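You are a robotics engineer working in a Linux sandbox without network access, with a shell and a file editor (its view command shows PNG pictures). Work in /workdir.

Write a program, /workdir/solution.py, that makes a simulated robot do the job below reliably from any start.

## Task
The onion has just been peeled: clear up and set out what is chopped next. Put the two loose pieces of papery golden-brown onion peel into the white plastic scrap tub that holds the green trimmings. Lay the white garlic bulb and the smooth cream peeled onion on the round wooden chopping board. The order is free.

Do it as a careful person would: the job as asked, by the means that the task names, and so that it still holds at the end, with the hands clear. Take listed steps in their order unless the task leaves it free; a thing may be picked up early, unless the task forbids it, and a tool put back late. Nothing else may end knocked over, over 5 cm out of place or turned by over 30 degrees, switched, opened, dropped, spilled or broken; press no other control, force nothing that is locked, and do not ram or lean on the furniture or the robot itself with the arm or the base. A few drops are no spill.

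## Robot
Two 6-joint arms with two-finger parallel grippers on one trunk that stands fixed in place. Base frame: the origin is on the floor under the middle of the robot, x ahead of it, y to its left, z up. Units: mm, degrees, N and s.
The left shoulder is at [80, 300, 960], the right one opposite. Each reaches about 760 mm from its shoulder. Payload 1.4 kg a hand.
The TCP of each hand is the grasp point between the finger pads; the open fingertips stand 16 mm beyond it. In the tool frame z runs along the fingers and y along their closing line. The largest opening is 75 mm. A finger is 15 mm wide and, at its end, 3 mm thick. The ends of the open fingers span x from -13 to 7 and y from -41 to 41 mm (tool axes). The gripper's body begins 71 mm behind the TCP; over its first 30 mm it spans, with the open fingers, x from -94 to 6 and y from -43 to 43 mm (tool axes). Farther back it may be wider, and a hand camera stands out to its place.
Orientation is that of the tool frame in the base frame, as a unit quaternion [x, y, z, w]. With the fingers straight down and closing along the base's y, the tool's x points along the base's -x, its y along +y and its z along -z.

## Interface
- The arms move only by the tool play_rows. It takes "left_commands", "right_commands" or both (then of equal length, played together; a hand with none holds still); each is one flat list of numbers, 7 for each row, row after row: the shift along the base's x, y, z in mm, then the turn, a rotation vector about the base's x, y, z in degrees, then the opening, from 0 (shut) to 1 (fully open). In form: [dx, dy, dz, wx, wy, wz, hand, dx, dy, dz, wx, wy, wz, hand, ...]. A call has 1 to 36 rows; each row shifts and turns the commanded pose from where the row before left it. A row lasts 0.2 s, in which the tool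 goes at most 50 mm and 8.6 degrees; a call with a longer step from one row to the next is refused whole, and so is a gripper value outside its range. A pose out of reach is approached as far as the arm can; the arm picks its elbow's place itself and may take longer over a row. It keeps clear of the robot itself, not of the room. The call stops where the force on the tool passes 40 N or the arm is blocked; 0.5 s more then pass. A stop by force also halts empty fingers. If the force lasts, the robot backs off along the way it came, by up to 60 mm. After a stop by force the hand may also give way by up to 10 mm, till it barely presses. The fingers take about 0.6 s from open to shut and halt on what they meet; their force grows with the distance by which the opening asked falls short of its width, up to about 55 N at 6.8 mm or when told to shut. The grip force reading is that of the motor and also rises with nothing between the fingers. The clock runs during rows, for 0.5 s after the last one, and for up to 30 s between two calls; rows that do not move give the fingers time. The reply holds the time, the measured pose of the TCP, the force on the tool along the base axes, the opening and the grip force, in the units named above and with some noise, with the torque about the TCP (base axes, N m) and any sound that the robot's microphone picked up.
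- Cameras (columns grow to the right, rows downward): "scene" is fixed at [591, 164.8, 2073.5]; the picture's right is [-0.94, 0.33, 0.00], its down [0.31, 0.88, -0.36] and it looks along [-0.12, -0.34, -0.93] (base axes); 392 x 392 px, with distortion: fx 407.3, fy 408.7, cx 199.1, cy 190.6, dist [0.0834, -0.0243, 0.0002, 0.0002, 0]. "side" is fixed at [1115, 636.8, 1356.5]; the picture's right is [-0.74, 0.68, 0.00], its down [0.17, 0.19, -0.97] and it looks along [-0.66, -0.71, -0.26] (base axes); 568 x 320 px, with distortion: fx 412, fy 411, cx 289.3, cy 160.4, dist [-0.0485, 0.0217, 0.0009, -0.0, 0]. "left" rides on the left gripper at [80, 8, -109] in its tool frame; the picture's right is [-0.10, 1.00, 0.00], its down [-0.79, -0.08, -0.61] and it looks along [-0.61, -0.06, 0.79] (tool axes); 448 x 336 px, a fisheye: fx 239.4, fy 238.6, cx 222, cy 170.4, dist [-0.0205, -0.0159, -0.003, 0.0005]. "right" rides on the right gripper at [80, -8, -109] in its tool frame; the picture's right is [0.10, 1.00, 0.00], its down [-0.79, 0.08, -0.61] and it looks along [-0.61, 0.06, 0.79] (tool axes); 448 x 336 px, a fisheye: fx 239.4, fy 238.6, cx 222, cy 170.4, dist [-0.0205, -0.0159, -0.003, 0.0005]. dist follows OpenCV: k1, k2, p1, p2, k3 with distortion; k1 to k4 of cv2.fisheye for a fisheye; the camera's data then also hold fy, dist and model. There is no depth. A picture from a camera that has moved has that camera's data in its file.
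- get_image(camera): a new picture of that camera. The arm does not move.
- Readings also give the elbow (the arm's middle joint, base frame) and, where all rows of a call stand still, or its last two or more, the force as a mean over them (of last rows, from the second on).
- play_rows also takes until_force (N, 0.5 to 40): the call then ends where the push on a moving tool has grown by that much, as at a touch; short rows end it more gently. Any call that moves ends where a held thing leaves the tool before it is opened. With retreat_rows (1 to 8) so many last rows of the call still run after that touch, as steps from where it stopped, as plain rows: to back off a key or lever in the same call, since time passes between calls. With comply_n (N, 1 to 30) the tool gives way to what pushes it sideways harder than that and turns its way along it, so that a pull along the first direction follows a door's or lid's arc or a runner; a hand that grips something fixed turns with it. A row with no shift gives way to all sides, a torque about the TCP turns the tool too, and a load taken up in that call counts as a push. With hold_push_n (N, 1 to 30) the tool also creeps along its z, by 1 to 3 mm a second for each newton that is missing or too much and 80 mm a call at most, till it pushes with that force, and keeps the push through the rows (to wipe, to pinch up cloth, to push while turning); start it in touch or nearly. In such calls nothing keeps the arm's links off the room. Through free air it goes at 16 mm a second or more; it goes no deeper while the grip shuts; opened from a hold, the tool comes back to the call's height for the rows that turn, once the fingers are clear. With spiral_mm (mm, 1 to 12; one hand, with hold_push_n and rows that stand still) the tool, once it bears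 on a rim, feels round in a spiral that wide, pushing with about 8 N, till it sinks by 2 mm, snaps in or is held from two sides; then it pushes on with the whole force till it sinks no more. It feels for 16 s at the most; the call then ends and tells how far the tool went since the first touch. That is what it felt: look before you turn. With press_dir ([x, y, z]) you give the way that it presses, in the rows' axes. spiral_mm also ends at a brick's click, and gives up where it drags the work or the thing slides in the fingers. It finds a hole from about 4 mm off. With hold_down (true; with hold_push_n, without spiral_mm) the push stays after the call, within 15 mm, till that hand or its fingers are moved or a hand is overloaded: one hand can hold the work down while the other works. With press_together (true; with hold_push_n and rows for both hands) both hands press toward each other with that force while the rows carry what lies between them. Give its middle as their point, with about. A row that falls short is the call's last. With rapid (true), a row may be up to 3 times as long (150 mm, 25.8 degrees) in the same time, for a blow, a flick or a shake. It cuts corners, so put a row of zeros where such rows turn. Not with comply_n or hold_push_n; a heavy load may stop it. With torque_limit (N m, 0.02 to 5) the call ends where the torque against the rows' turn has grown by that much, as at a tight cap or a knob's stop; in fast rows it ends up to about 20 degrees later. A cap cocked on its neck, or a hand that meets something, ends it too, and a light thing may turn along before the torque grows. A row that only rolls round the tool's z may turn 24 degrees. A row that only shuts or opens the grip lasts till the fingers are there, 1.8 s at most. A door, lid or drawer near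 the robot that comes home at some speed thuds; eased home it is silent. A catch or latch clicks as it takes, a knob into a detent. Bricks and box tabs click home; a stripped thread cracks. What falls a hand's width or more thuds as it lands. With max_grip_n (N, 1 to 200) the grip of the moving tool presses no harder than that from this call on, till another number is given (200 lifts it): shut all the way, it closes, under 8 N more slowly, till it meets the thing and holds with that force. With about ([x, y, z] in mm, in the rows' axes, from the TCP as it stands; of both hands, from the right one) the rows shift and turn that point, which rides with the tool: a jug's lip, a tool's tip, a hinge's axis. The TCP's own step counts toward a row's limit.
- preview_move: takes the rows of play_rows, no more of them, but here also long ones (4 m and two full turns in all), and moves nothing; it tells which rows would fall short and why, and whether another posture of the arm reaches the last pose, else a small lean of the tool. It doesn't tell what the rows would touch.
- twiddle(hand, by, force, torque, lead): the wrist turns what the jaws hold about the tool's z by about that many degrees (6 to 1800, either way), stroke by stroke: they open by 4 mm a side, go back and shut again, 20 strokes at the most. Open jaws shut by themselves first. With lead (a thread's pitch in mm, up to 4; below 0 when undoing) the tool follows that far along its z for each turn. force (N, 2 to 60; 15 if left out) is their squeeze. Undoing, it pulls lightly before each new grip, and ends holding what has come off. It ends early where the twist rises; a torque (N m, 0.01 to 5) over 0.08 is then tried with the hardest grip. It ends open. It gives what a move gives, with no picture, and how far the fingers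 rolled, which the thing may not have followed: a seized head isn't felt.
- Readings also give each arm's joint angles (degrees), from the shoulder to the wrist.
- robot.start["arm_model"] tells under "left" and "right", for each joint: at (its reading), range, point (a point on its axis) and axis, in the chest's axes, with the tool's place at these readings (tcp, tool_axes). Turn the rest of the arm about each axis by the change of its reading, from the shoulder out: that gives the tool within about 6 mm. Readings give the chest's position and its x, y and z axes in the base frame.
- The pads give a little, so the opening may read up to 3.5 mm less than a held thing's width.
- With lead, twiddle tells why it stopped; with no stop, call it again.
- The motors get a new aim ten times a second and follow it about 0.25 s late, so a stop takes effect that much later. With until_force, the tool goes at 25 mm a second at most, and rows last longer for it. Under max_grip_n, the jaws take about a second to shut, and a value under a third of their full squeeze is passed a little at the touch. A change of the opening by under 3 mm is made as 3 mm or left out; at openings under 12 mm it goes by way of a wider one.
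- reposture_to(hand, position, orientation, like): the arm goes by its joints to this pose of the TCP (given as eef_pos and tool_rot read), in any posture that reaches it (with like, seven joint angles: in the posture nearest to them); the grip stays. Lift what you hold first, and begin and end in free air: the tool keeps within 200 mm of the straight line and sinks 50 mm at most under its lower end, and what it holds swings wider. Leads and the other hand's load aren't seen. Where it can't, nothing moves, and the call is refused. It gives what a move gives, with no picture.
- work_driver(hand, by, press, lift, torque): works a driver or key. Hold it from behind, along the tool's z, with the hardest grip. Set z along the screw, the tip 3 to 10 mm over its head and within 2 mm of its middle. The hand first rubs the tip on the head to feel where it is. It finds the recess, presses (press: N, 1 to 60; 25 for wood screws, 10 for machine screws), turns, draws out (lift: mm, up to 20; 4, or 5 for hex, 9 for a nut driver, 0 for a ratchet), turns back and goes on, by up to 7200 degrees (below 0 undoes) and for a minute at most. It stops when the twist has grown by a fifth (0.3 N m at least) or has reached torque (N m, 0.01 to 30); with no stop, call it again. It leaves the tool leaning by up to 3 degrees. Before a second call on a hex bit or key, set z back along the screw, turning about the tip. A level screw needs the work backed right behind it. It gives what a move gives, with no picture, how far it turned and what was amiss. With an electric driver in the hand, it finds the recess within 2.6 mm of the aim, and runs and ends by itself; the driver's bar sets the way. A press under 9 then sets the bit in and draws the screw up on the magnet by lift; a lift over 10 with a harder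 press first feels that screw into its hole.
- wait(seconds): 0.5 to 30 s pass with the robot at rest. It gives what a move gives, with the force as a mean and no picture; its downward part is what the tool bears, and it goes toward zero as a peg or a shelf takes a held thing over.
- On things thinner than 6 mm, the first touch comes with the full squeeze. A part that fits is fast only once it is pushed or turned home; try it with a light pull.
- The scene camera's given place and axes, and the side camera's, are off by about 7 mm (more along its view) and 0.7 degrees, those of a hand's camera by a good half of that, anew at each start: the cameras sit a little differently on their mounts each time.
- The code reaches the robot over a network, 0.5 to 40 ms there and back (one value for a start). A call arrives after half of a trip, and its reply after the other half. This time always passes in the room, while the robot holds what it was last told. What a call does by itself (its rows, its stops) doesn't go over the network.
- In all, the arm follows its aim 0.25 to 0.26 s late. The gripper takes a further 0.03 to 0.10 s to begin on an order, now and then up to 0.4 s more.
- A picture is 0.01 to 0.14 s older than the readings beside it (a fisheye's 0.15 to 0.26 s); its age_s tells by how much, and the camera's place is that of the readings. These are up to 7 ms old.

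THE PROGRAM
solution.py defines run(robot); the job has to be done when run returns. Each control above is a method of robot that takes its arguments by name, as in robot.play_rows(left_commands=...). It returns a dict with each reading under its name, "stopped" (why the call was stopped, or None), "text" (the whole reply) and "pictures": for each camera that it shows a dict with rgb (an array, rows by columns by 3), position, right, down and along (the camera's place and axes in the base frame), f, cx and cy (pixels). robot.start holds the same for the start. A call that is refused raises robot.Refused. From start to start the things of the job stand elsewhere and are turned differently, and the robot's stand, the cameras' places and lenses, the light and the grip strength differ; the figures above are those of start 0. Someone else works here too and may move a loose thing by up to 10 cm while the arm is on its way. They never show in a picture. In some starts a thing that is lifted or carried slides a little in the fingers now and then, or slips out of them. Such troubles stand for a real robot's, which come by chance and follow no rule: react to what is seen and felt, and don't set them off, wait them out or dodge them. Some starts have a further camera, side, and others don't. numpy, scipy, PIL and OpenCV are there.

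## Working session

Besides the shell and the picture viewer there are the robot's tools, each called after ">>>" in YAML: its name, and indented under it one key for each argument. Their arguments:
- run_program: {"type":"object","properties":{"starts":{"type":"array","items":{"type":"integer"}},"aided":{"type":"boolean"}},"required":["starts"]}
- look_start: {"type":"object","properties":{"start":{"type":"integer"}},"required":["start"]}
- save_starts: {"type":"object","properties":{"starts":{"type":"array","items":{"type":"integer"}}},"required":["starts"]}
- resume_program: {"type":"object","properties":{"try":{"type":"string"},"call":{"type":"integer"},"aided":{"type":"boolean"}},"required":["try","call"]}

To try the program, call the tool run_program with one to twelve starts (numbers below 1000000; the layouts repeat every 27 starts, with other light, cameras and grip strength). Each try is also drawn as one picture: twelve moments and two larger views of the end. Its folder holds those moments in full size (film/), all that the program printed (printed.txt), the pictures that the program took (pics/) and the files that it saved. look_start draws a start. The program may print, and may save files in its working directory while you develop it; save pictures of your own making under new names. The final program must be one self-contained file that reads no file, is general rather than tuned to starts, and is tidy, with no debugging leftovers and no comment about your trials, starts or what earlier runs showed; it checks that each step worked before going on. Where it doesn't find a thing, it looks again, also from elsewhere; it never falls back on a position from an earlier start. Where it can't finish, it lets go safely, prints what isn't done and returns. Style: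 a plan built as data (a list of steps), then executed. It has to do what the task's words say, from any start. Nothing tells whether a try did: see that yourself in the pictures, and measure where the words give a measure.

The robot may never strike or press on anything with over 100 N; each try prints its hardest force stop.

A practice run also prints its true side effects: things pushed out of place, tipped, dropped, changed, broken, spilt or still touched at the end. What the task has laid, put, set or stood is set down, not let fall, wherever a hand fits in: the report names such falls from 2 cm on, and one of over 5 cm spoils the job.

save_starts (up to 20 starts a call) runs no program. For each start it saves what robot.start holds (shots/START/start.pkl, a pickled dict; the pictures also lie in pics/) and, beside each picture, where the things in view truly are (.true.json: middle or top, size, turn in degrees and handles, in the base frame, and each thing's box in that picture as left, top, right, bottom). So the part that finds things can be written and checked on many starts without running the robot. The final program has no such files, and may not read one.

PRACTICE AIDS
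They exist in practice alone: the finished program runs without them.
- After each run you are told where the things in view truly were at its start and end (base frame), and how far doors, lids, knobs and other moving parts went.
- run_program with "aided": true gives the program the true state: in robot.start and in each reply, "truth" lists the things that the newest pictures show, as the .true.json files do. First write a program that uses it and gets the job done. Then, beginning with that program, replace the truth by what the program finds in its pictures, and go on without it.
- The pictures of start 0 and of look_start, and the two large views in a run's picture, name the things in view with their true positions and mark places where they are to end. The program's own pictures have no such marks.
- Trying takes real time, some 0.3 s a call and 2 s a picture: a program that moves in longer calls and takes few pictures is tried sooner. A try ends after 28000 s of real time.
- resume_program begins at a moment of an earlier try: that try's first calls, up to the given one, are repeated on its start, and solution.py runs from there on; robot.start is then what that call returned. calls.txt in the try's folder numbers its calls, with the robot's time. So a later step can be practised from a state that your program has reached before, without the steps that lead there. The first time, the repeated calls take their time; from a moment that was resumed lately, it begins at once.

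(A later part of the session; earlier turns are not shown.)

>>> run_program:
  starts: [0,4,1,5]
  aided: true

```text
start 0: the program ran to its end; ended at 217 s after 137 calls; force stops 0; side effects: none; picture: runs/007_start0/film.png
truly, at the start (base frame, mm): onion peel middle [453.0, -6.0, 950.0], turned 140.0 degrees; scrap tub middle [439.0, -497.0, 952.0], turned -108.0 degrees; onion peel middle [570.0, -79.0, 951.0], turned -90.0 degrees; garlic bulb middle [370.0, 210.0, 936.0], turned -90.0 degrees; round chopping board middle [586.0, 50.0, 925.0], turned -155.0 degrees; peeled onion middle [462.0, -232.0, 936.0], turned -89.0 degrees; silicone spatula middle [425.0, 350.0, 916.0], turned 70.0 degrees; green onion trimming middle [423.0, -491.0, 916.0], turned -13.0 degrees; green onion trimming middle [434.0, -475.0, 916.0], turned -28.0 degrees; green onion trimming middle [429.0, -516.0, 916.0], turned -23.0 degrees; green onion trimming middle [466.0, -500.0, 916.0], turned -98.0 degrees; salt shaker middle [550.0, 435.0, 954.0], turned -90.0 degrees; dishwasher power button middle [342.0, 160.0, 771.0], slid to -0.0 (shut 0.0, open 2.0); dishwasher program dial middle [333.0, 100.0, 777.0], turned to 0.0 degrees (shut 0.0, open 240.0); hob front left knob middle [490.0, 565.0, 930.0], turned to 0.0 degrees (shut 0.0, open 160.0); green onion trimming middle [410.0, -144.0, 912.0], turned -55.0 degrees
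truly, at the end (base frame, mm): onion peel middle [422.0, -501.0, 937.0], turned 127.0 degrees; scrap tub middle [439.0, -497.0, 952.0], turned -108.0 degrees; onion peel middle [433.0, -483.0, 930.0], turned -178.0 degrees; garlic bulb middle [438.0, 47.0, 966.0], turned -114.0 degrees; round chopping board middle [586.0, 50.0, 925.0], turned -155.0 degrees; peeled onion middle [496.0, -39.0, 966.0], turned -68.0 degrees; silicone spatula middle [425.0, 350.0, 916.0], turned 70.0 degrees; green onion trimming middle [469.0, -500.0, 916.0], turned -99.0 degrees; salt shaker middle [550.0, 435.0, 954.0], turned -90.0 degrees; green onion trimming middle [410.0, -144.0, 912.0], turned -55.0 degrees; dishwasher start button middle [342.0, -180.0, 771.0], slid to -0.0 (shut 0.0, open 2.0); dishwasher program dial middle [333.0, 100.0, 777.0], turned to 0.0 degrees (shut 0.0, open 240.0)
truly, parts that move: dishwasher power button slides from 0 (shut) to 2 (open) mm: -0 at the start, -0 to -0 on the way, -0 at the end; dishwasher program dial turns from 0 (shut) to 240 (open) degrees: 0 at the start, 0 to 0 on the way, 0 at the end; hob front left knob turns from 0 (shut) to 160 (open) degrees: 0 at the start, 0 to 0 on the way, 0 at the end; dishwasher start button slides from 0 (shut) to 2 (open) mm: -0 at the start, -0 to -0 on the way, -0 at the end; hob back left knob turns from 0 (shut) to 160 (open) degrees: 0 at the start, 0 to 0 on the way, 0 at the end
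ocate  0.84 d [-0.5  1.6  0.4] [-0.9 -0.1 -0.1]
[94 t144]  ball onion [ 480.6 -231.   910. ] h0 s0.98 ERR [-1. -1.]
[94 t144]  grasp right [ 476.7 -231.6  938.     9.3   28. ] 75.0 cost 1.4
[96 t147]   settle [ 457.2 -234.8  975.1    9.3   28. ] off [ 0.2 -1.8 -0.1  0.5  0.4] F [0.1 0.1 1.7]
[99 t151]   settle [ 476.7 -231.6  938.     9.3   28. ] off [ 0.6 -0.9  0.3  0.5  0.8] F [-1.1 -1.   2.1]
[100 t153]   opening 0 -> 56.2 grip 9.6
[101 t154]   opening 0 -> 56.2 grip 9.1
[104 t160]   locate  0.51 d [ 3.  -3.7 -2.3] [-0.4  0.1 -0.1]
[108 t165]   settle [512.8 -40.3 965.6  29.9  28.4] off [ 0.6 -0.2 -0.7  0.3 -0.7] F [-3.5 -3.4 -3.2]
[109 t166]   opening 64 -> 64.2 grip 0.0
[110 t168]   opening 75 -> 74.9 grip 0.0
[113 t174] STOCK board [605.6  52.1 940. ] tub [ 455.6 -489.9  995. ]  ERR [-3.  5.] | onion [517.6 -36.9 940. ] h0 s0.97 ERR [2. 0.] | bulb [393.6 211.1 910. ] h0 s0.87 ERR [ 4. -1.] |
[113 t174]   spots peel [613.3 -50.9 940. ] h0 s0.44 ERR [160.7 429.9] -2 (tilt 29) |
[115 t180]   locate WIDE 0.52 d [-3.8  2.9  3.6] [ 2.7 -3.1 -2. ]
[115 t180] employ left shift [19.  -0.7  3.1] twist [ 3.8 -1.7 -2. ] mount [-6.3  2.2  2.1]
[117 t186]   locate  0.48 d [ 2.8  2.6 -1.6] [-0.4 -0.  -0.9]
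[117 t186]  ball bulb [387.6 212.1 910. ] h0 s0.89 ERR [-2. -0.]
[117 t186]  grasp left [383.7 212.7 938.   -9.   20. ] 75.0 cost 0.4
[117 t186] employ left shift [21.3 -0.1  1.8] twist [ 3.4 -1.9 -2.8] mount [-6.2  2.7  1.5]
[120 t189]   locate  0.47 d [-0.5  0.6  1.6] [0.1 0.1 0.7]
[120 t189]  ball bulb [387.6 212.1 910. ] h0 s0.82 ERR [-2. -0.]
[120 t189]  grasp left [383.7 212.7 938.   -9.   20. ] 75.0 cost 0.4
[122 t192]   settle [369.5 215.  977.5  -9.   20. ] off [ 0.3  0.2 -0.3  0.2  0.1] F [0.1 0.2 1.7]
[124 t195]   settle [383.7 212.7 938.   -9.   20. ] off [ 0.7 -0.3  0.8  0.2  0.4] F [-2.1  0.   0.2]
[125 t198]   opening 0 -> 54.9 grip 11.1
[126 t199]   opening 0 -> 54.9 grip 11.2
[129 t204]   locate  0.46 d [-1.1 -3.1 -1.4] [ 0.5 -0.1  0.1]
[132 t208]   settle [452.7  53.8 969.1 -32.1  20.3] off [ 0.6  0.5 -0.5  0.4 -0. ] F [ 6.3 -3.8  4.2]
[133 t209]   opening 63 -> 62.7 grip 0.2
[134 t210]   opening 75 -> 74.6 grip 0.1
[137 t217] STOCK board [605.8  52.  940. ] tub [ 453.8 -490.   995. ]  ERR [-5.  5.] | onion [517.8 -37.  940. ] h0 s0.96 ERR [2. 0.] | bulb [459.8  49.  940. ] h0 s0.98 ERR [2. 0.] |
[137 t217]   spots peel [611.5 -53.  940. ] h0 s0.43 ERR [158.7 428. ] -2 (tilt 29) |






























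END t 217 calls 137 pics 31 cpu 31

start 4: the program ran to its end; ended at 391 s after 239 calls; force stops 0; side effects: none; picture: runs/007_start4/film.png
truly, at the start (base frame, mm): onion peel middle [473.0, 227.0, 950.0], turned 38.0 degrees; scrap tub middle [435.0, -259.0, 952.0], turned -86.0 degrees; onion peel middle [588.0, 167.0, 951.0], turned 57.0 degrees; garlic bulb middle [420.0, 460.0, 936.0], turned -90.0 degrees; round chopping board middle [636.0, 300.0, 925.0], turned -155.0 degrees; peeled onion middle [512.0, 18.0, 936.0], turned -89.0 degrees; dishwasher program dial middle [383.0, 350.0, 777.0], turned to 0.0 degrees (shut 0.0, open 240.0); green onion trimming middle [433.0, -280.0, 916.0], turned -1.0 degrees; green onion trimming middle [418.0, -259.0, 916.0], turned 9.0 degrees; dishwasher power button middle [392.0, 410.0, 771.0], slid to -0.0 (shut 0.0, open 2.0); green onion trimming middle [422.0, -241.0, 916.0], turned -6.0 degrees; green onion trimming middle [462.0, -252.0, 916.0], turned -76.0 degrees; green onion trimming middle [460.0, 106.0, 912.0], turned -55.0 degrees; dishwasher start button middle [392.0, 70.0, 771.0], slid to -0.0 (shut 0.0, open 2.0); silicone spatula middle [475.0, 600.0, 916.0], turned 70.0 degrees; left peninsula cupboard door middle [431.0, -208.0, 511.0], turned to 0.0 degrees (shut 0.0, open 108.0)
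truly, at the end (base frame, mm): onion peel middle [451.0, -262.0, 931.0], turned -5.0 degrees; scrap tub middle [435.0, -259.0, 952.0], turned -86.0 degrees; onion peel middle [430.0, -256.0, 933.0], turned 31.0 degrees; garlic bulb middle [503.0, 288.0, 966.0], turned -93.0 degrees; round chopping board middle [636.0, 300.0, 925.0], turned -155.0 degrees; peeled onion middle [545.0, 207.0, 966.0], turned -69.0 degrees; green onion trimming middle [418.0, -262.0, 916.0], turned 12.0 degrees; green onion trimming middle [433.0, -280.0, 916.0], turned -1.0 degrees; green onion trimming middle [422.0, -241.0, 916.0], turned -6.0 degrees; dishwasher program dial middle [383.0, 350.0, 777.0], turned to 0.0 degrees (shut 0.0, open 240.0); silicone spatula middle [475.0, 600.0, 916.0], turned 70.0 degrees; green onion trimming middle [460.0, 106.0, 912.0], turned -55.0 degrees; salt shaker middle [600.0, 685.0, 954.0], turned -90.0 degrees
truly, parts that move: dishwasher program dial turns from 0 (shut) to 240 (open) degrees: 0 at the start, 0 to 0 on the way, 0 at the end; dishwasher power button slides from 0 (shut) to 2 (open) mm: -0 at the start, -0 to -0 on the way, -0 at the end; dishwasher start button slides from 0 (shut) to 2 (open) mm: -0 at the start, -0 to -0 on the way, -0 at the end; left peninsula cupboard door turns from 0 (shut) to 108 (open) degrees: 0 at the start, 0 to 0 on the way, 0 at the end; kitchen scale tare button slides from 0 (shut) to 2 (open) mm: -0 at the start, -0 to -0 on the way, -0 at the end; hob front left knob turns from 0 (shut) to 160 (open) degrees: 0 at the start, 0 to 0 on the way, 0 at the end
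t [-3.9 -4.1 -4.1] twist [-1.6  0.9  2.7] mount [-2.7 -1.4  8.5]
[197 t327]   locate  0.92 d [ 0.4 -0.4  0. ] [-0.  0. -0.]
[197 t327]  ball onion [510.    9.7 910. ] h0 s0.98 ERR [6. 2.]
[197 t327]  grasp left [506.7  11.9 938.  -32.8  28. ] 75.0 cost 1.4
[200 t331]   settle [490.1  22.6 975.1 -32.8  28. ] off [ 1.7 -0.6  0.7  1.   1. ] F [-4.8  2.4 -2.1]
[203 t334]   settle [506.7  11.9 938.  -32.8  28. ] off [ 0.6 -0.6  0.1  1.1  0.4] F [-4.1  2.8 -1.6]
[204 t337]   opening 0 -> 56.7 grip 10.3
[205 t338]   opening 0 -> 56.7 grip 10.0
[208 t343]   locate  0.35 d [-3.4 -3.4  1.6] [-0.4  0.  -0.1]
[212 t348]   settle [535.1 199.9 968.5 -11.8  28.5] off [ 1.3 -0.7 -1.1  1.1  0.5] F [-6.   0.2 -2. ]
[213 t349]   opening 65 -> 64.7 grip 0.1
[214 t350]   opening 75 -> 74.9 grip 0.1
[217 t356] STOCK board [628.  289.7 940. ] tub [ 432.  -266.3  995. ]  ERR [5. 3.] | onion [543.  196.7 940. ] h0 s0.84 ERR [6. 0.] | bulb [417.  448.7 910. ] h0 s0.93 ERR [ 5. -1.] |
[217 t356]   spots peel [639.8 184.2 940. ] h0 s0.39 ERR [196.8 456.6] 5 (tilt 42) |
[217 t356] employ left shift [-6.9 -8.6 -2.3] twist [-2.   0.8  2.5] mount [-2.4 -1.5  8.4]
[219 t360]   locate  0.74 d [-1.2 -5.9  1.8] [-0.1 -0.4  0.8]
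[219 t360]  ball bulb [408.  446.7 910. ] h0 s0.82 ERR [-4. -3.]
[219 t360]  grasp left [404.  446.7 938.   -1.1  20. ] 75.0 cost 0.7
[219 t360] employ left shift [ -8.1 -13.3   0.1] twist [-2.3  0.5  3.3] mount [-3.3 -1.2  8.7]
[222 t365]   locate  0.48 d [ 0.5 -0.1 -0.1] [-0.7  0.2 -0.5]
[222 t365]  ball bulb [409.  448.7 910. ] h0 s0.66 ERR [-3. -1.]
[222 t365]  grasp left [405.  448.7 938.   -0.9  20. ] 75.0 cost 0.7
[223 t366]   settle [390.7 449.  977.5  -0.9  20. ] off [-2.4  1.  -0.3  0.7  1. ] F [-0.2  0.   2. ]
[225 t369]   settle [405.  448.7 938.   -0.9  20. ] off [-1.4  0.8 -0.1  0.6  1.2] F [0.7 0.8 1.7]
[226 t372]   opening 0 -> 54.1 grip 12.2
[227 t373]   opening 0 -> 54.1 grip 12.0
[230 t378]   locate  0.49 d [ 0.   4.6 -1. ] [ 0.6 -0.4 -0.1]
[234 t383]   settle [487.4 276.3 968.2  -3.3  20.9] off [ 0.3 -0.2 -1.1  0.5  0.6] F [-4.2  1.2 -2.1]
[235 t384]   opening 62 -> 62.1 grip 0.2
[236 t385]   opening 75 -> 74.9 grip 0.1
[239 t391] STOCK board [628.1 289.6 940. ] tub [ 434.1 -266.4  995. ]  ERR [7. 3.] | onion [543.1 196.6 940. ] h0 s0.84 ERR [6. 0.] | bulb [501.1 276.6 940. ] h0 s0.68 ERR [ 6. -1.] |
[239 t391]   spots peel [639.8 186.2 940. ] h0 s0.35 ERR [196.8 458.5] 5 (tilt 42) |






























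END t 391 calls 239 pics 57 cpu 53

start 1: the program ran to its end; ended at 348 s after 217 calls; force stops 0; side effects: none; picture: runs/007_start1/film.png
truly, at the start (base frame, mm): onion peel middle [578.0, 411.0, 950.0], turned 137.0 degrees; scrap tub middle [478.0, -86.0, 952.0], turned -162.0 degrees; onion peel middle [575.0, 275.0, 951.0], turned -158.0 degrees; garlic bulb middle [420.0, 560.0, 936.0], turned -90.0 degrees; round chopping board middle [636.0, 400.0, 925.0], turned -155.0 degrees; peeled onion middle [512.0, 118.0, 936.0], turned -89.0 degrees; green onion trimming middle [460.0, 206.0, 912.0], turned -55.0 degrees; dishwasher start button middle [392.0, 170.0, 771.0], slid to -0.0 (shut 0.0, open 2.0); dishwasher program dial middle [383.0, 450.0, 777.0], turned to 0.0 degrees (shut 0.0, open 240.0); dishwasher power button middle [392.0, 510.0, 771.0], slid to -0.0 (shut 0.0, open 2.0); green onion trimming middle [457.0, -89.0, 916.0], turned -77.0 degrees; green onion trimming middle [491.0, -110.0, 916.0], turned -152.0 degrees; green onion trimming middle [474.0, -70.0, 916.0], turned -67.0 degrees; green onion trimming middle [492.0, -69.0, 916.0], turned -82.0 degrees; kitchen scale tare button middle [604.0, -575.0, 929.0], slid to -0.0 (shut 0.0, open 2.0); bag of flour middle [619.0, -335.0, 614.0], turned -85.0 degrees
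truly, at the end (base frame, mm): onion peel middle [489.0, -97.0, 933.0], turned 166.0 degrees; scrap tub middle [476.0, -85.0, 952.0], turned -163.0 degrees; onion peel middle [495.0, -82.0, 930.0], turned -159.0 degrees; garlic bulb middle [489.0, 398.0, 966.0], turned -77.0 degrees; round chopping board middle [636.0, 400.0, 925.0], turned -155.0 degrees; peeled onion middle [547.0, 310.0, 966.0], turned -68.0 degrees; dishwasher program dial middle [383.0, 450.0, 777.0], turned to 0.0 degrees (shut 0.0, open 240.0); green onion trimming middle [460.0, 206.0, 912.0], turned -55.0 degrees; green onion trimming middle [456.0, -88.0, 916.0], turned -77.0 degrees; green onion trimming middle [490.0, -110.0, 916.0], turned -152.0 degrees; silicone spatula middle [475.0, 700.0, 916.0], turned 70.0 degrees; green onion trimming middle [473.0, -69.0, 916.0], turned -68.0 degrees
truly, parts that move: dishwasher start button slides from 0 (shut) to 2 (open) mm: -0 at the start, -0 to -0 on the way, -0 at the end; dishwasher program dial turns from 0 (shut) to 240 (open) degrees: 0 at the start, 0 to 0 on the way, 0 at the end; dishwasher power button slides from 0 (shut) to 2 (open) mm: -0 at the start, -0 to -0 on the way, -0 at the end; kitchen scale tare button slides from 0 (shut) to 2 (open) mm: -0 at the start, -0 to -0 on the way, -0 at the end; hob front left knob turns from 0 (shut) to 160 (open) degrees: 0 at the start, 0 to 0 on the way, 0 at the end
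ion [517.1 131.4 910. ] h0 s0.99 ERR [2. 4.]
[164 t270]  grasp left [513.4 132.7 938.  -20.3  24. ] 75.0 cost 1.3
[164 t270] employ left shift [ 4.1 11.3  2.6] twist [ 0.2 -2.1 -2.6] mount [-0.9 -0.7  0.6]
[167 t274]   locate  0.96 d [ 0.6 -1.4  1.1] [-0.  -0.  -0.3]
[167 t274]  ball onion [517.1 130.4 910. ] h0 s0.98 ERR [2. 3.]
[167 t274]  grasp left [513.4 131.7 938.  -20.4  24. ] 75.0 cost 1.3
[169 t277]   settle [497.4 137.7 976.4 -20.4  24. ] off [-1.3 -0.5  0.8 -0.1  0.6] F [-0.6 -0.9  1.1]
[174 t282]   settle [513.4 131.7 938.  -20.4  24. ] off [ 1.4  0.  -1.3 -0.2  0.5] F [-6.   2.2 -1.5]
[175 t284]   opening 0 -> 56.0 grip 6.6
[176 t286]   opening 0 -> 56.0 grip 7.2
[179 t291]   locate  0.42 d [-1.4  2.1 -0. ] [-0.4  0.1  0. ]
[184 t297]   settle [547.1 319.4 966.9   2.3  24.5] off [ 1.8 -0.  -0.4 -0.1 -0.2] F [-1.1  0.4 -0.2]
[185 t298]   opening 64 -> 63.8 grip 0.0
[186 t300]   opening 75 -> 74.8 grip 0.1
[189 t306] STOCK board [639.1 409.4 940. ] tub [481.1 -70.6 995. ]  ERR [2. 5.] | onion [555.1 321.4 940. ] h0 s0.94 ERR [5. 2.] | bulb [426.1 569.4 910. ] h0 s0.76 ERR [3. 0.] |
[189 t306]   spots
[189 t306] employ left shift [ 3.  11.   3.6] twist [-0.3 -2.  -2.8] mount [-1.  -1.2  0.5]
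[191 t310]   locate  0.83 d [-3.   2.4 -0.6] [-0.6 -0.4  0.1]
[191 t310]  ball bulb [421.1 567.4 910. ] h0 s0.72 ERR [-2. -2.]
[191 t310]  grasp left [417.2 567.8 938.   -5.5  24. ] 75.0 cost 1.3
[191 t310] employ left shift [ 0.3 12.8  3. ] twist [-1.  -2.  -2.7] mount [-0.7 -0.6  0.6]
[194 t315]   locate  0.57 d [-0.4  2.8  0. ] [ 0.3 -0.3  0.3]
[194 t315]  ball bulb [420.1 572.4 910. ] h0 s0.73 ERR [-3.  3.]
[194 t315]  grasp left [416.1 572.3 938.    1.1  20. ] 75.0 cost 1.0
[197 t319]   settle [401.8 572.  977.5   1.1  20. ] off [ 0.2 -0.8 -1.  -0.1 -0. ] F [-4.8 -2.6 -1.4]
[202 t325]   settle [416.1 572.3 938.    1.1  20. ] off [-0.4 -1.1 -4.5 -0.1 -0.2] F [ 0.  -0.4 -1.3]
[203 t328]   opening 0 -> 54.5 grip 12.2
[204 t329]   opening 0 -> 54.5 grip 11.8
[207 t334]   locate  0.57 d [ 2.9 -3.9  0.4] [ 0.2  0.4 -0.1]
[212 t340]   settle [485.  407.3 964.2  14.3  19.8] off [ 1.6  0.6  0.8 -0.   0. ] F [-4.1 -0.7 -2.5]
[213 t341]   opening 62 -> 62.6 grip 0.0
[214 t343]   opening 75 -> 75.1 grip 0.0
[217 t348] STOCK board [639.3 409.3 940. ] tub [481.3 -70.7 995. ]  ERR [2. 5.] | onion [555.3 321.3 940. ] h0 s0.94 ERR [5. 2.] | bulb [495.3 409.3 940. ] h0 s0.95 ERR [3. 2.] |
[217 t348]   spots






























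END t 348 calls 217 pics 49 cpu 46

start 5: the program ran to its end; ended at 215 s after 137 calls; force stops 0; side effects: none; picture: runs/007_start5/film.png
truly, at the start (base frame, mm): onion peel middle [585.0, 417.0, 950.0], turned -45.0 degrees; scrap tub middle [496.0, -5.0, 952.0], turned 176.0 degrees; onion peel middle [594.0, 275.0, 951.0], turned 176.0 degrees; garlic bulb middle [420.0, 560.0, 936.0], turned -90.0 degrees; round chopping board middle [636.0, 400.0, 925.0], turned -155.0 degrees; peeled onion middle [512.0, 118.0, 936.0], turned -89.0 degrees; green onion trimming middle [460.0, 206.0, 912.0], turned -55.0 degrees; dishwasher start button middle [392.0, 170.0, 771.0], slid to -0.0 (shut 0.0, open 2.0); dishwasher program dial middle [383.0, 450.0, 777.0], turned to 0.0 degrees (shut 0.0, open 240.0); dishwasher power button middle [392.0, 510.0, 771.0], slid to -0.0 (shut 0.0, open 2.0); green onion trimming middle [499.0, -32.0, 916.0], turned -175.0 degrees; green onion trimming middle [475.0, 1.0, 916.0], turned -99.0 degrees; green onion trimming middle [499.0, 12.0, 916.0], turned -89.0 degrees; green onion trimming middle [516.0, 5.0, 916.0], turned -104.0 degrees; kitchen scale tare button middle [604.0, -575.0, 929.0], slid to -0.0 (shut 0.0, open 2.0); bag of flour middle [619.0, -335.0, 614.0], turned -85.0 degrees
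truly, at the end (base frame, mm): onion peel middle [497.0, -6.0, 935.0], turned -41.0 degrees; scrap tub middle [496.0, -5.0, 952.0], turned 176.0 degrees; onion peel middle [501.0, -20.0, 925.0], turned 143.0 degrees; garlic bulb middle [487.0, 412.0, 966.0], turned -69.0 degrees; round chopping board middle [636.0, 400.0, 925.0], turned -155.0 degrees; peeled onion middle [528.0, 323.0, 966.0], turned -21.0 degrees; green onion trimming middle [460.0, 206.0, 912.0], turned -55.0 degrees; dishwasher program dial middle [383.0, 450.0, 777.0], turned to 0.0 degrees (shut 0.0, open 240.0); kitchen scale tare button middle [604.0, -575.0, 929.0], slid to -0.0 (shut 0.0, open 2.0); silicone spatula middle [475.0, 700.0, 916.0], turned 70.0 degrees
truly, parts that move: dishwasher start button slides from 0 (shut) to 2 (open) mm: -0 at the start, -0 to -0 on the way, -0 at the end; dishwasher program dial turns from 0 (shut) to 240 (open) degrees: 0 at the start, 0 to 0 on the way, 0 at the end; dishwasher power button slides from 0 (shut) to 2 (open) mm: -0 at the start, -0 to -0 on the way, -0 at the end; kitchen scale tare button slides from 0 (shut) to 2 (open) mm: -0 at the start, -0 to -0 on the way, -0 at the end; hob front left knob turns from 0 (shut) to 160 (open) degrees: 0 at the start, 0 to 0 on the way, 0 at the end
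oy left shift [-3.7 17.6  3.1] twist [ 3.7 -0.7 -1.9] mount [ 9.   3.5 -4.1]
[95 t149]   locate  0.98 d [ 0.8  1.1 -2.3] [-0.4 -0.8  0.1]
[95 t149]  ball onion [507.7 134.7 910. ] h0 s0.92 ERR [ 1. -3.]
[95 t149]  grasp left [505.9 138.2 938.  -62.3  32. ] 75.0 cost 2.5
[98 t153]   settle [495.5 157.9 973.6 -62.3  32. ] off [ 0.2 -0.  -2.3 -0.2 -0.6] F [ 0.5 -0.1 -2.8]
[102 t157]   settle [505.9 138.2 938.  -62.3  32. ] off [-0.6 -0.7 -1.4 -0.2  0.6] F [ 1.6 -0.3  1.5]
[103 t160]   opening 0 -> 59.3 grip 6.7
[104 t161]   opening 0 -> 59.3 grip 6.4
[107 t167]   locate  0.44 d [-3.6 -0.3  2.9] [-0.2  1.1 -0.1]
[110 t171]   settle [522.1 343.8 967.    5.5  32.6] off [ 0.1 -0.6  0.6  0.  -0.6] F [0.1 0.  1. ]
[111 t172]   opening 67 -> 67.1 grip 0.1
[112 t174]   opening 75 -> 74.9 grip 0.1
[115 t179] STOCK board [630.8 419.8 940. ] tub [488.8  17.8 995. ]  ERR [-2.  3.] | onion [528.8 343.8 940. ] h0 s0.95 ERR [6. 1.] | bulb [415.8 581.8 910. ] h0 s0.84 ERR [1. 2.] |
[115 t179]   spots peel [636.6 315.9 940. ] h0 s0.40 ERR [144.8 302.2] 41 (tilt 24) |
[115 t179] employ left shift [-6.5 17.6  2.7] twist [ 3.5 -0.6 -1.9] mount [ 8.7  2.8 -4.4]
[117 t184]   locate  0.70 d [-4.   3.9  0.8] [-0.6 -0.3 -0.7]
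[117 t184]  ball bulb [409.8 579.8 910. ] h0 s0.87 ERR [-5. -0.]
[117 t184]  grasp left [405.8 579.6 938.    2.7  20. ] 75.0 cost 1.0
[117 t184] employ left shift [-9.2 19.4  3.4] twist [ 2.9 -0.5 -2.7] mount [ 8.8  3.8 -3.9]
[120 t188]   locate  0.52 d [-1.6  2.9 -1.7] [ 0.4 -0.5  0.4]
[120 t188]  ball bulb [412.8 582.8 910. ] h0 s0.54 ERR [-2.  3.]
[120 t188]  grasp left [408.8 583.  938.   -3.3  20. ] 75.0 cost 1.3
[121 t190]   settle [394.5 583.8 977.5  -3.3  20. ] off [-0.1 -1.1 -0.2  0.6 -0.2] F [-3.9 -3.8 -0.9]
[124 t194]   settle [408.8 583.  938.   -3.3  20. ] off [ 1.5 -0.3 -0.1 -0.   0.5] F [0.7 0.9 1.9]
[125 t197]   opening 0 -> 55.0 grip 11.7
[126 t198]   opening 0 -> 55.0 grip 11.0
[129 t203]   locate  0.47 d [ 3.  -3.9  2.7] [0.  0.6 0.1]
[132 t207]   settle [478.2 433.8 967.7  17.8  20.5] off [ 0.7 -1.1  0.1  0.1 -0.2] F [ 2.6 -0.3  1.2]
[133 t208]   opening 63 -> 62.8 grip 0.0
[134 t209]   opening 75 -> 74.9 grip 0.0
[137 t215] STOCK board [630.8 419.8 940. ] tub [488.8  17.8 995. ]  ERR [-2.  3.] | onion [527.8 342.8 940. ] h0 s0.96 ERR [5. 0.] | bulb [485.8 429.8 940. ] h0 s0.78 ERR [ 4. -2.] |
[137 t215]   spots peel [636.6 314.  940. ] h0 s0.43 ERR [144.8 300.2] 41 (tilt 24) |






























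END t 215 calls 137 pics 30 cpu 28
```

```bash
cd /workdir && for s in 1 5 4; do echo "== $s"; grep -v -E 'locate|employ|STOCK|ball|spots|opening (6|7|5|4)' runs/007_start$s/printed.txt | grep -v '^$' | awk '/grasp left .* 938/{exit} {print}' | cut -c1-170 | awk '/settle/{last=$0;next} {if(last&&$0~/opening 0|shows/)print last; last=""; print}' | uniq -f2; done; grep -c 'FAILED' runs/007_*/printed.txt
```

```text
== 1
[11 t22]  peels peel [577.3 286.1 940. ] h30 s0.57 ERR [-0.9  1.8] 8 (tilt 0) | peel [581.8 421.1 940. ] h140 s0.41 ERR [0.6 0.8] 3 (tilt 36) |
[11 t22]  grasp left [573.8 284.2 960.   28.5  36. ] 75.0 cost 1.1
[18 t32]  peels peel [577.3 284.6 940. ] h20 s0.53 ERR [-0.9  0.3] -2 (tilt 0) |
[18 t32]  grasp left [573.6 283.1 960.   22.3  32. ] 75.0 cost 0.6
[25 t41]   settle [573.6 283.1 960.   22.3  32. ] off [0.3 0.9 0.6 0.  0.4] F [-5.9  0.1 -1.2]
[26 t44]   opening 0 -> 40.6 grip 8.5
[27 t46]   opening 0 -> 40.6 grip 8.0
[44 t76]  peels peel [436.4  56.1 910. ] h10 s0.88 ERR [0.3 2.7] 13 (tilt 0) |
[44 t76]  grasp right [432.6  55.1 930.   13.4  28. ] 66 cost 0.7
[54 t99]  peels peel [436.4  56.1 910. ] h170 s1.03 ERR [0.3 2.7] -7 (tilt 0) |
[54 t99]  grasp right [432.4  56.  930.    1.4  32. ] 66 cost 2.0
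[61 t108]   settle [432.4  56.  930.    1.4  32. ] off [ 0.4  0.7 -2.6  0.   0.6] F [1.9 2.8 3.1]
[62 t111]   opening 0 -> 40.9 grip 6.3
[63 t112]   opening 0 -> 40.9 grip 6.6
[66 t118]  tub [482.1 -74.6 995. ] 0.75  ERR [1. 2.]
[69 t122]  tub [482.1 -75.6 995. ] 0.78  ERR [1. 1.]
[76 t131]   settle [489.2 -71.9 946.   28.1  28. ] off [-0.4  0.1 -0.2 -0.1 -0.3] F [2.  1.5 1.9]
[81 t137]  shows_peel True
[89 t153]  peels peel [581.8 421.1 940. ] h140 s0.42 ERR [0.6 0.9] 3 (tilt 36) |
[89 t153]  grasp left [578.5 423.4 960.  -34.9  44. ] 58 cost 17.7
[96 t163]  peels peel [580.3 428.6 940. ] h140 s0.24 ERR [-0.9  8.4] 3 (tilt 36) |
[96 t163]  grasp left [577.4 425.8 960.   43.9  40. ] 75.0 cost 19.1
[103 t173]  peels peel [584.8 421.1 940. ] h120 s0.53 ERR [3.6 0.9] -17 (tilt 36) |
[103 t173]  grasp left [582.5 417.8 960.   55.   44. ] 75.0 cost 23.7
[110 t181]   settle [582.5 417.8 960.   55.   44. ] off [2.  0.  0.4 0.1 0.6] F [ 3.4 -0.9  2.4]
[111 t187]   opening 0 -> 0.9 grip 0.2
[112 t188]   opening 0 -> 0.9 grip 0.1
the fingers missed the onion peel
[113 t189]   opening 9 -> 9.9 grip 0.1
[125 t211]  peels peel [590.8 388.1 940. ] h160 s0.42 ERR [-0.3  2.8] -4 (tilt 36) |
[125 t211]  grasp left [587.1 389.5 960.  -20.6  36. ] 66 cost 1.2
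[132 t220]  peels peel [590.8 391.1 940. ] h160 s0.38 ERR [-0.3  5.8] -4 (tilt 36) |
[132 t220]  grasp left [587.1 392.5 960.  -20.3  36. ] 66 cost 1.7
[137 t226]   settle [587.1 392.5 960.  -20.3  36. ] off [-0.1  0.9  0.2 -0.4  0. ] F [-5.2 -0.8 -0.8]
[138 t230]   opening 0 -> 36.5 grip 6.8
[139 t231]   opening 0 -> 36.5 grip 6.9
[142 t239]  tub [485.2 -70.7 995. ] 0.69  ERR [4. 6.]
[148 t245]  tub [487.2 -68.7 995. ] 0.64  ERR [6. 8.]
[155 t253]   settle [490.2 -71.3 964.  -41.1  44. ] off [-0.   1.  -1.6  0.3 -0.7] F [ 5.4 -5.9  1.9]
[160 t259]  shows_peel True
== 5
[11 t23]  peels peel [591.6 291.2 940. ] h10 s0.54 ERR [ 3.  -3.5] 14 (tilt 0) | peel [579.6 435.2 940. ] h310 s0.49 ERR [ 0.  -1.5] -5 (tilt 36) |
[11 t23]  grasp left [587.6 290.4 960.   11.1  32. ] 75.0 cost 0.5
[18 t31]  peels peel [588.6 292.7 940. ] h190 s0.48 ERR [ 0. -2.] 14 (tilt 0) |
[18 t31]  grasp left [584.7 291.9 960.   11.2  32. ] 75.0 cost 0.4
[23 t38]   settle [584.7 291.9 960.   11.2  32. ] off [-0.1 -0.8 -0.1  0.1  0.3] F [-4.5  0.  -0.4]
[24 t43]   opening 0 -> 17.2 grip 5.6
[25 t44]   opening 0 -> 17.2 grip 5.9
[28 t50]  tub [489.5  13.7 995. ] 0.75  ERR [-1. -1.]
[33 t55]  tub [490.5  12.7 995. ] 0.53  ERR [ 0. -2.]
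[42 t66]   opening 25 -> 25.4 grip 0.1
[43 t67]   opening 29 -> 29.2 grip 0.1
[46 t71]  shows_peel True
[54 t86]  peels peel [579.6 435.2 940. ] h320 s0.52 ERR [-0.  -1.5] 5 (tilt 36) |
[54 t86]  grasp left [575.9 436.7 960.  -21.4  44. ] 58 cost 19.2
[61 t96]  peels peel [581.1 433.7 940. ] h310 s0.51 ERR [ 1.5 -3. ] -5 (tilt 36) |
[61 t96]  grasp left [577.7 435.9 960.  -33.6  44. ] 58 cost 21.4
[67 t104]   settle [577.7 435.9 960.  -33.6  44. ] off [ 1.   0.6  1.1 -0.4  0.8] F [-1.1  0.7  1.6]
[68 t106]   opening 0 -> 37.4 grip 6.0
[69 t108]   opening 0 -> 37.4 grip 6.4
[72 t115]  tub [490.6  13.7 995. ] 0.74  ERR [ 0. -1.]
[77 t120]  tub [490.6  14.7 995. ] 0.61  ERR [0. 0.]
[83 t128]   settle [493.9  12.4 958.  -33.6  36. ] off [-0.3 -0.1  1.8  0.  -0.4] F [ 3.9 -2.3  2.3]
[88 t134]  shows_peel True
== 4
[11 t23]  peels peel [581.5 157.9 940. ] h60 s0.63 ERR [1.4 1.3] 3 (tilt 0) |
[11 t23]  grasp left [578.1 155.7 960.   32.8  44. ] 75.0 cost 7.3
[18 t32]  peels peel [580.  156.4 940. ] h60 s0.58 ERR [-0.1 -0.2] 3 (tilt 0) |
[18 t32]  grasp left [576.6 154.2 960.   32.6  44. ] 75.0 cost 7.7
[27 t42]   settle [576.6 154.2 960.   32.6  44. ] off [ 0.1  0.4 -1.1  0.4  0.6] F [-5.9  1.7 -1.9]
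[28 t46]   opening 0 -> 40.3 grip 6.9
[29 t47]   opening 0 -> 40.3 grip 7.1
[46 t78]  peels peel [422.8   8.3 910. ] h0 s0.84 ERR [ 0.7 -0.3] -8 (tilt 37) |
[46 t78]  grasp right [418.8   8.  930.    4.4  28. ] 75.0 cost 0.9
[56 t102]  peels peel [430.3   5.3 910. ] h340 s0.94 ERR [ 8.2 -3.3] -28 (tilt 37) |
[56 t102]  grasp right [426.3   5.9 930.   -8.5  36. ] 75.0 cost 2.5
   ! 62 stopped in row 3 (right hand): the held thing left the tool; the commanded pose is now the measured one [] F 2
the right arm stopped: stopped in row 3 (right hand): the held thing left the tool; the commanded pose is now the measured one
[63 t114]   opening 33 -> 33.0 grip 0.0
[75 t137]  peels peel [422.8   8.9 910. ] h0 s0.84 ERR [-0.3 -1.8] -10 (tilt 37) |
[75 t137]  grasp right [418.8   8.5 930.    4.4  28. ] 75.0 cost 0.9
[83 t153]  peels peel [430.3   5.9 910. ] h340 s0.94 ERR [ 7.2 -4.8] -30 (tilt 37) |
[83 t153]  grasp right [426.3   6.4 930.   -8.4  36. ] 75.0 cost 2.5
[88 t160]   settle [426.3   6.4 930.   -8.4  36. ] off [ 0.1 -0.4 -0.5 -0.   0.6] F [-0.1 -1.2  1.4]
[89 t163]   opening 0 -> 25.0 grip 4.8
[90 t164]   opening 0 -> 25.0 grip 3.9
[93 t171]  tub [ 434.1 -268.3  995. ] 0.80  ERR [7. 1.]
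[97 t175]  tub [ 433.1 -267.3  995. ] 0.80  ERR [6. 2.]
[104 t184]   opening 33 -> 33.0 grip 0.0
[105 t186]   opening 37 -> 36.9 grip 0.1
[108 t189]  shows_peel True
[116 t202]  peels peel [466.5 212.9 940. ] h40 s0.35 ERR [ 1.5 -3.7] 2 (tilt 36) |
[116 t202]  grasp left [463.2 210.6 960.   35.9  24. ] 75.0 cost 1.3
[123 t212]  peels peel [466.5 212.9 940. ] h40 s0.38 ERR [ 1.5 -3.7] 2 (tilt 36) |
[123 t212]  grasp left [463.2 210.6 960.   35.9  24. ] 75.0 cost 1.3
[130 t220]   settle [463.2 210.6 960.   35.9  24. ] off [0.4 0.2 0.3 0.7 1.1] F [0.1 0.2 1.3]
[131 t224]   opening 0 -> 36.7 grip 3.8
[132 t225]   opening 0 -> 36.7 grip 3.5
[149 t254]  peels peel [424.1  19.9 910. ] h350 s0.92 ERR [0.1 1.3] -6 (tilt 36) |
[149 t254]  grasp right [420.1  20.  930.   -0.7  32. ] 75.0 cost 1.7
[157 t271]  peels peel [437.6  10.9 910. ] h10 s0.62 ERR [13.6 -7.7] 14 (tilt 36) |
[157 t271]  grasp right [433.6  10.3 930.    9.5  28. ] 75.0 cost 0.6
[164 t277]  peels peel [439.1   7.9 910. ] h10 s0.72 ERR [ 15.1 -10.7] 14 (tilt 36) |
[164 t277]  grasp right [435.2   6.9 930.   15.1  24. ] 75.0 cost 0.5
[170 t285]   settle [435.2   6.9 930.   15.1  24. ] off [ 0.7  0.5 -0.5 -0.1  0.7] F [4.9 5.6 3.7]
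[171 t288]   opening 0 -> 38.7 grip 5.2
[172 t290]   opening 0 -> 38.7 grip 5.0
[175 t296]  tub [ 433.  -268.4  995. ] 0.79  ERR [6. 1.]
[179 t300]  tub [ 433.  -268.4  995. ] 0.75  ERR [6. 1.]
[185 t308]   settle [ 429.  -268.7  958.     4.8   16. ] off [-0.3 -0.1 -0.5  0.3 -0.3] F [2.6 0.  1.1]
[190 t314]  shows_peel True
runs/007_start0/printed.txt:6
runs/007_start1/printed.txt:5
runs/007_start4/printed.txt:1
runs/007_start5/printed.txt:4
```

View /workdir/runs/007_start1/film.png

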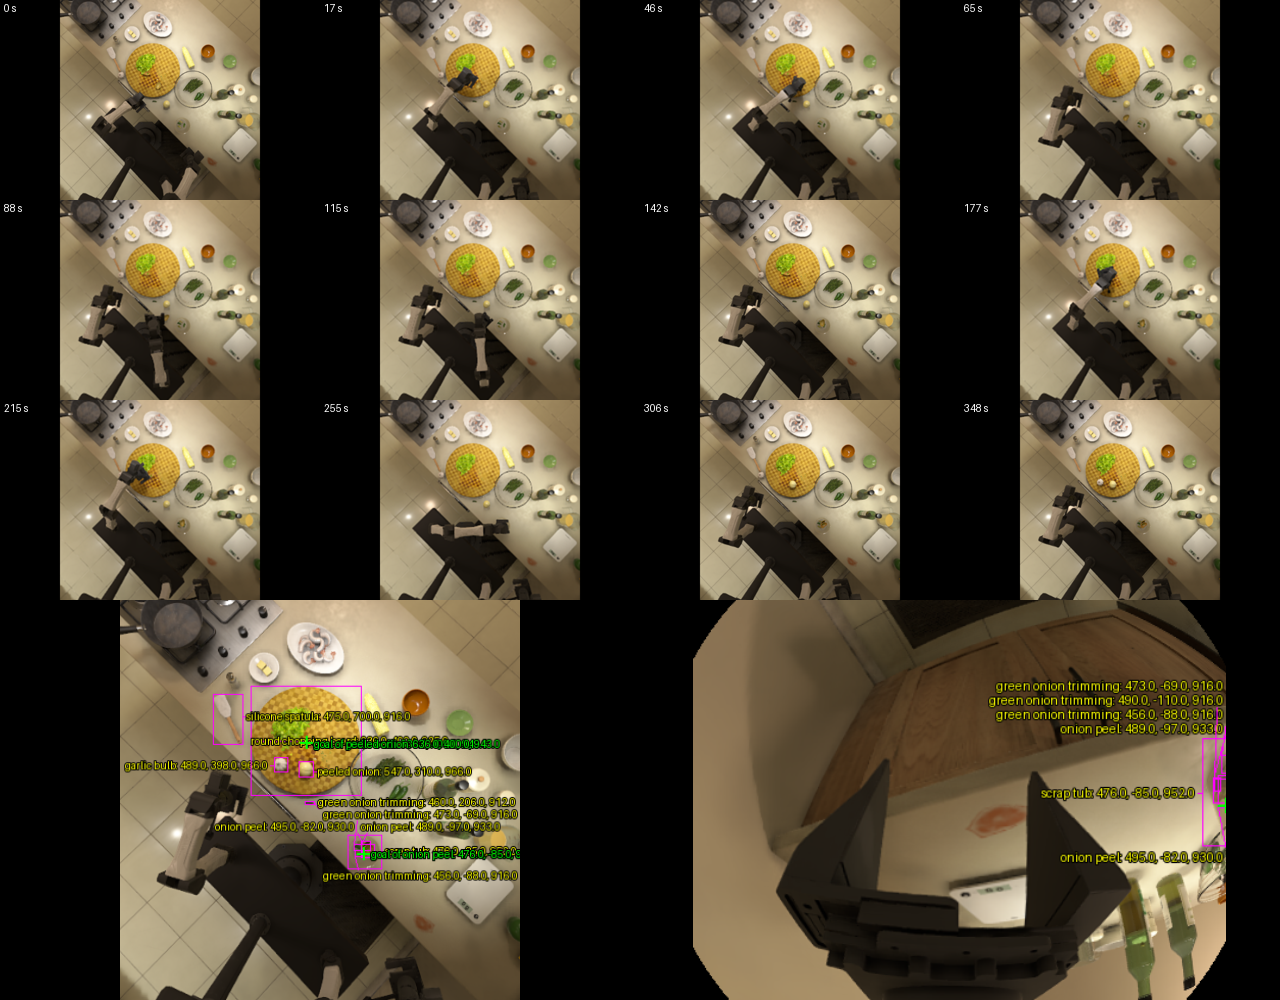

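```bash
cd /workdir && awk '/^\[14[0-9] /,/^\[172 /' runs/007_start4/printed.txt | cut -c1-200; echo; awk '/^\[47 |^\[48 |^\[49 /,/^\[62 /' runs/007_start4/printed.txt | cut -c1-200 | head -20
```

```text
[140 t236]   opening 75 -> 74.6 grip 0.1
[143 t244] STOCK board [628.  289.6 940. ] tub [ 434.  -266.4  995. ]  ERR [7. 3.] | onion [508.    9.6 910. ] h0 s0.98 ERR [4. 2.] | bulb [416.  447.6 910. ] h0 s0.89 ERR [ 4. -2.] | peel [431.6  16.
[143 t244]   spots peel [431.6  16.9 910. ] h0 s0.84 ERR [ 7.6 -1.7] 4 (tilt 36) | peel [641.7 188.2 940. ] h0 s0.44 ERR [217.8 169.5] 4 (tilt 36) |
[143 t244] employ left shift [-2.5 -5.2 -3.7] twist [-1.1  0.7  3.1] mount [-3.5 -1.3  8.7]
[145 t250]   locate  0.96 d [0.7 0.7 0.3] [ 0.1  0.3 -0.1]
[147 t252]   locate  0.94 d [-2.5 -1.6  1.1] [-0.3 -0.2 -0.3]
[149 t254]   locate  0.90 d [-0.7 -0.5  0.2] [-0.   0.2  0. ]
[149 t254]  peels peel [424.1  19.9 910. ] h350 s0.92 ERR [0.1 1.3] -6 (tilt 36) |
[149 t254]  grasp right [420.1  20.  930.   -0.7  32. ] 75.0 cost 1.7
[150 t261] employ right shift [ 0.2 -8.1  3.8] twist [ 0.7 -3.3  1.2] mount [-3.2 -0.6 -2. ]
[153 t267]   locate  0.39 d [13.2  1.4 -3.8] [-1.3 -0.3 -0.7]
[155 t269]   locate  0.36 d [1.2 0.3 0.6] [ 0.2 -0.1  0.6]
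[157 t271]   locate  0.38 d [ 4.2 -1.  -1.2] [0.  0.2 0.3]
[157 t271]  peels peel [437.6  10.9 910. ] h10 s0.62 ERR [13.6 -7.7] 14 (tilt 36) |
[157 t271]  grasp right [433.6  10.3 930.    9.5  28. ] 75.0 cost 0.6
[160 t274]   locate  0.37 d [-5.6 -2.8  1.7] [-0.1 -0.2 -0.7]
[162 t276]   locate  0.36 d [-1.7  3.1  1. ] [-0.  0. -0.]
[164 t277]   locate  0.32 d [ 1.9 -2.5  0.9] [-0.1  0.2 -0.3]
[164 t277]  peels peel [439.1   7.9 910. ] h10 s0.72 ERR [ 15.1 -10.7] 14 (tilt 36) |
[164 t277]  grasp right [435.2   6.9 930.   15.1  24. ] 75.0 cost 0.5
[167 t281]   settle [418.7   2.4 968.4  15.1  24. ] off [-0.  -0.7  0.5 -0.1  0.6] F [-2.7 -2.4  0.2]
[170 t285]   settle [435.2   6.9 930.   15.1  24. ] off [ 0.7  0.5 -0.5 -0.1  0.7] F [4.9 5.6 3.7]
[171 t288]   opening 0 -> 38.7 grip 5.2
[172 t290]   opening 0 -> 38.7 grip 5.0

[49 t91]   locate WIDE 0.74 d [-1.9 -1.6  4.9] [ 1.4 -2.3  1.3]
[49 t91] employ right shift [-8.8 -6.4  8.2] twist [-0.7 -2.6  1.3] mount [0. 0. 0.]
[52 t99]   locate  0.40 d [  6.7   4.7 -10.4] [ 0.5  0.3 -0.1]
[54 t100]   locate  0.47 d [-5.2 -0.9  4.6] [ 0.1 -0.   0.3]
[56 t102]   locate  0.39 d [ 0.9 -2.1  0.5] [-0.1  0.  -0.2]
[56 t102]  peels peel [430.3   5.3 910. ] h340 s0.94 ERR [ 8.2 -3.3] -28 (tilt 37) |
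[56 t102]  grasp right [426.3   5.9 930.   -8.5  36. ] 75.0 cost 2.5
[58 t105]   settle [401.9   9.5 964.   -8.5  36. ] off [-0.9 -0.3  0.7  0.2  0. ] F [-0.7 -1.3  1.9]
[61 t109]   settle [426.3   5.9 930.   -8.5  36. ] off [ 0.3 -0.3  0.3  0.   0.9] F [-2.5 -1.3  1.9]
   ! 62 stopped in row 3 (right hand): the held thing left the tool; the commanded pose is now the measured one [] F 2
the right arm stopped: stopped in row 3 (right hand): the held thing left the tool; the commanded pose is now the measured one
[63 t114]   opening 33 -> 33.0 grip 0.0
[64 t115]   opening 50 -> 50.2 grip 0.1
[66 t118]   opening 58 -> 58.0 grip 0.0
[67 t121]   opening 75 -> 74.9 grip 0.0
[69 t126] STOCK board [628.1 289.7 940. ] tub [ 434.1 -266.3  995. ]  ERR [7. 3.] | onion [508.1   9.7 910. ] h0 s0.98 ERR [4. 2.] | bulb [416.1 449.7 910. ] h0 s0.92 ERR [4. 0.] | peel [437.8   8.9 9
[69 t126]   spots peel [437.8   8.9 910. ] h0 s0.66 ERR [14.7 -1.8] -10 (tilt 37) | peel [466.1 202.  940. ] h0 s0.60 ERR [  1.  -14.7] -38 (tilt 36) | peel [643.8 190.2 940. ] h0 s0.47 ERR [178.7 -26
[69 t126] employ left shift [-5.2 -7.4 -2.7] twist [-1.5  0.8  2.8] mount [-2.5 -1.4  8.7]
[71 t133]   locate  0.96 d [ 2.8  2.6 -1.3] [ 0.3 -0.   0.1]
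[73 t135]   locate  0.96 d [-1.8 -1.1  0.6] [-0.2  0.  -0.2]
```

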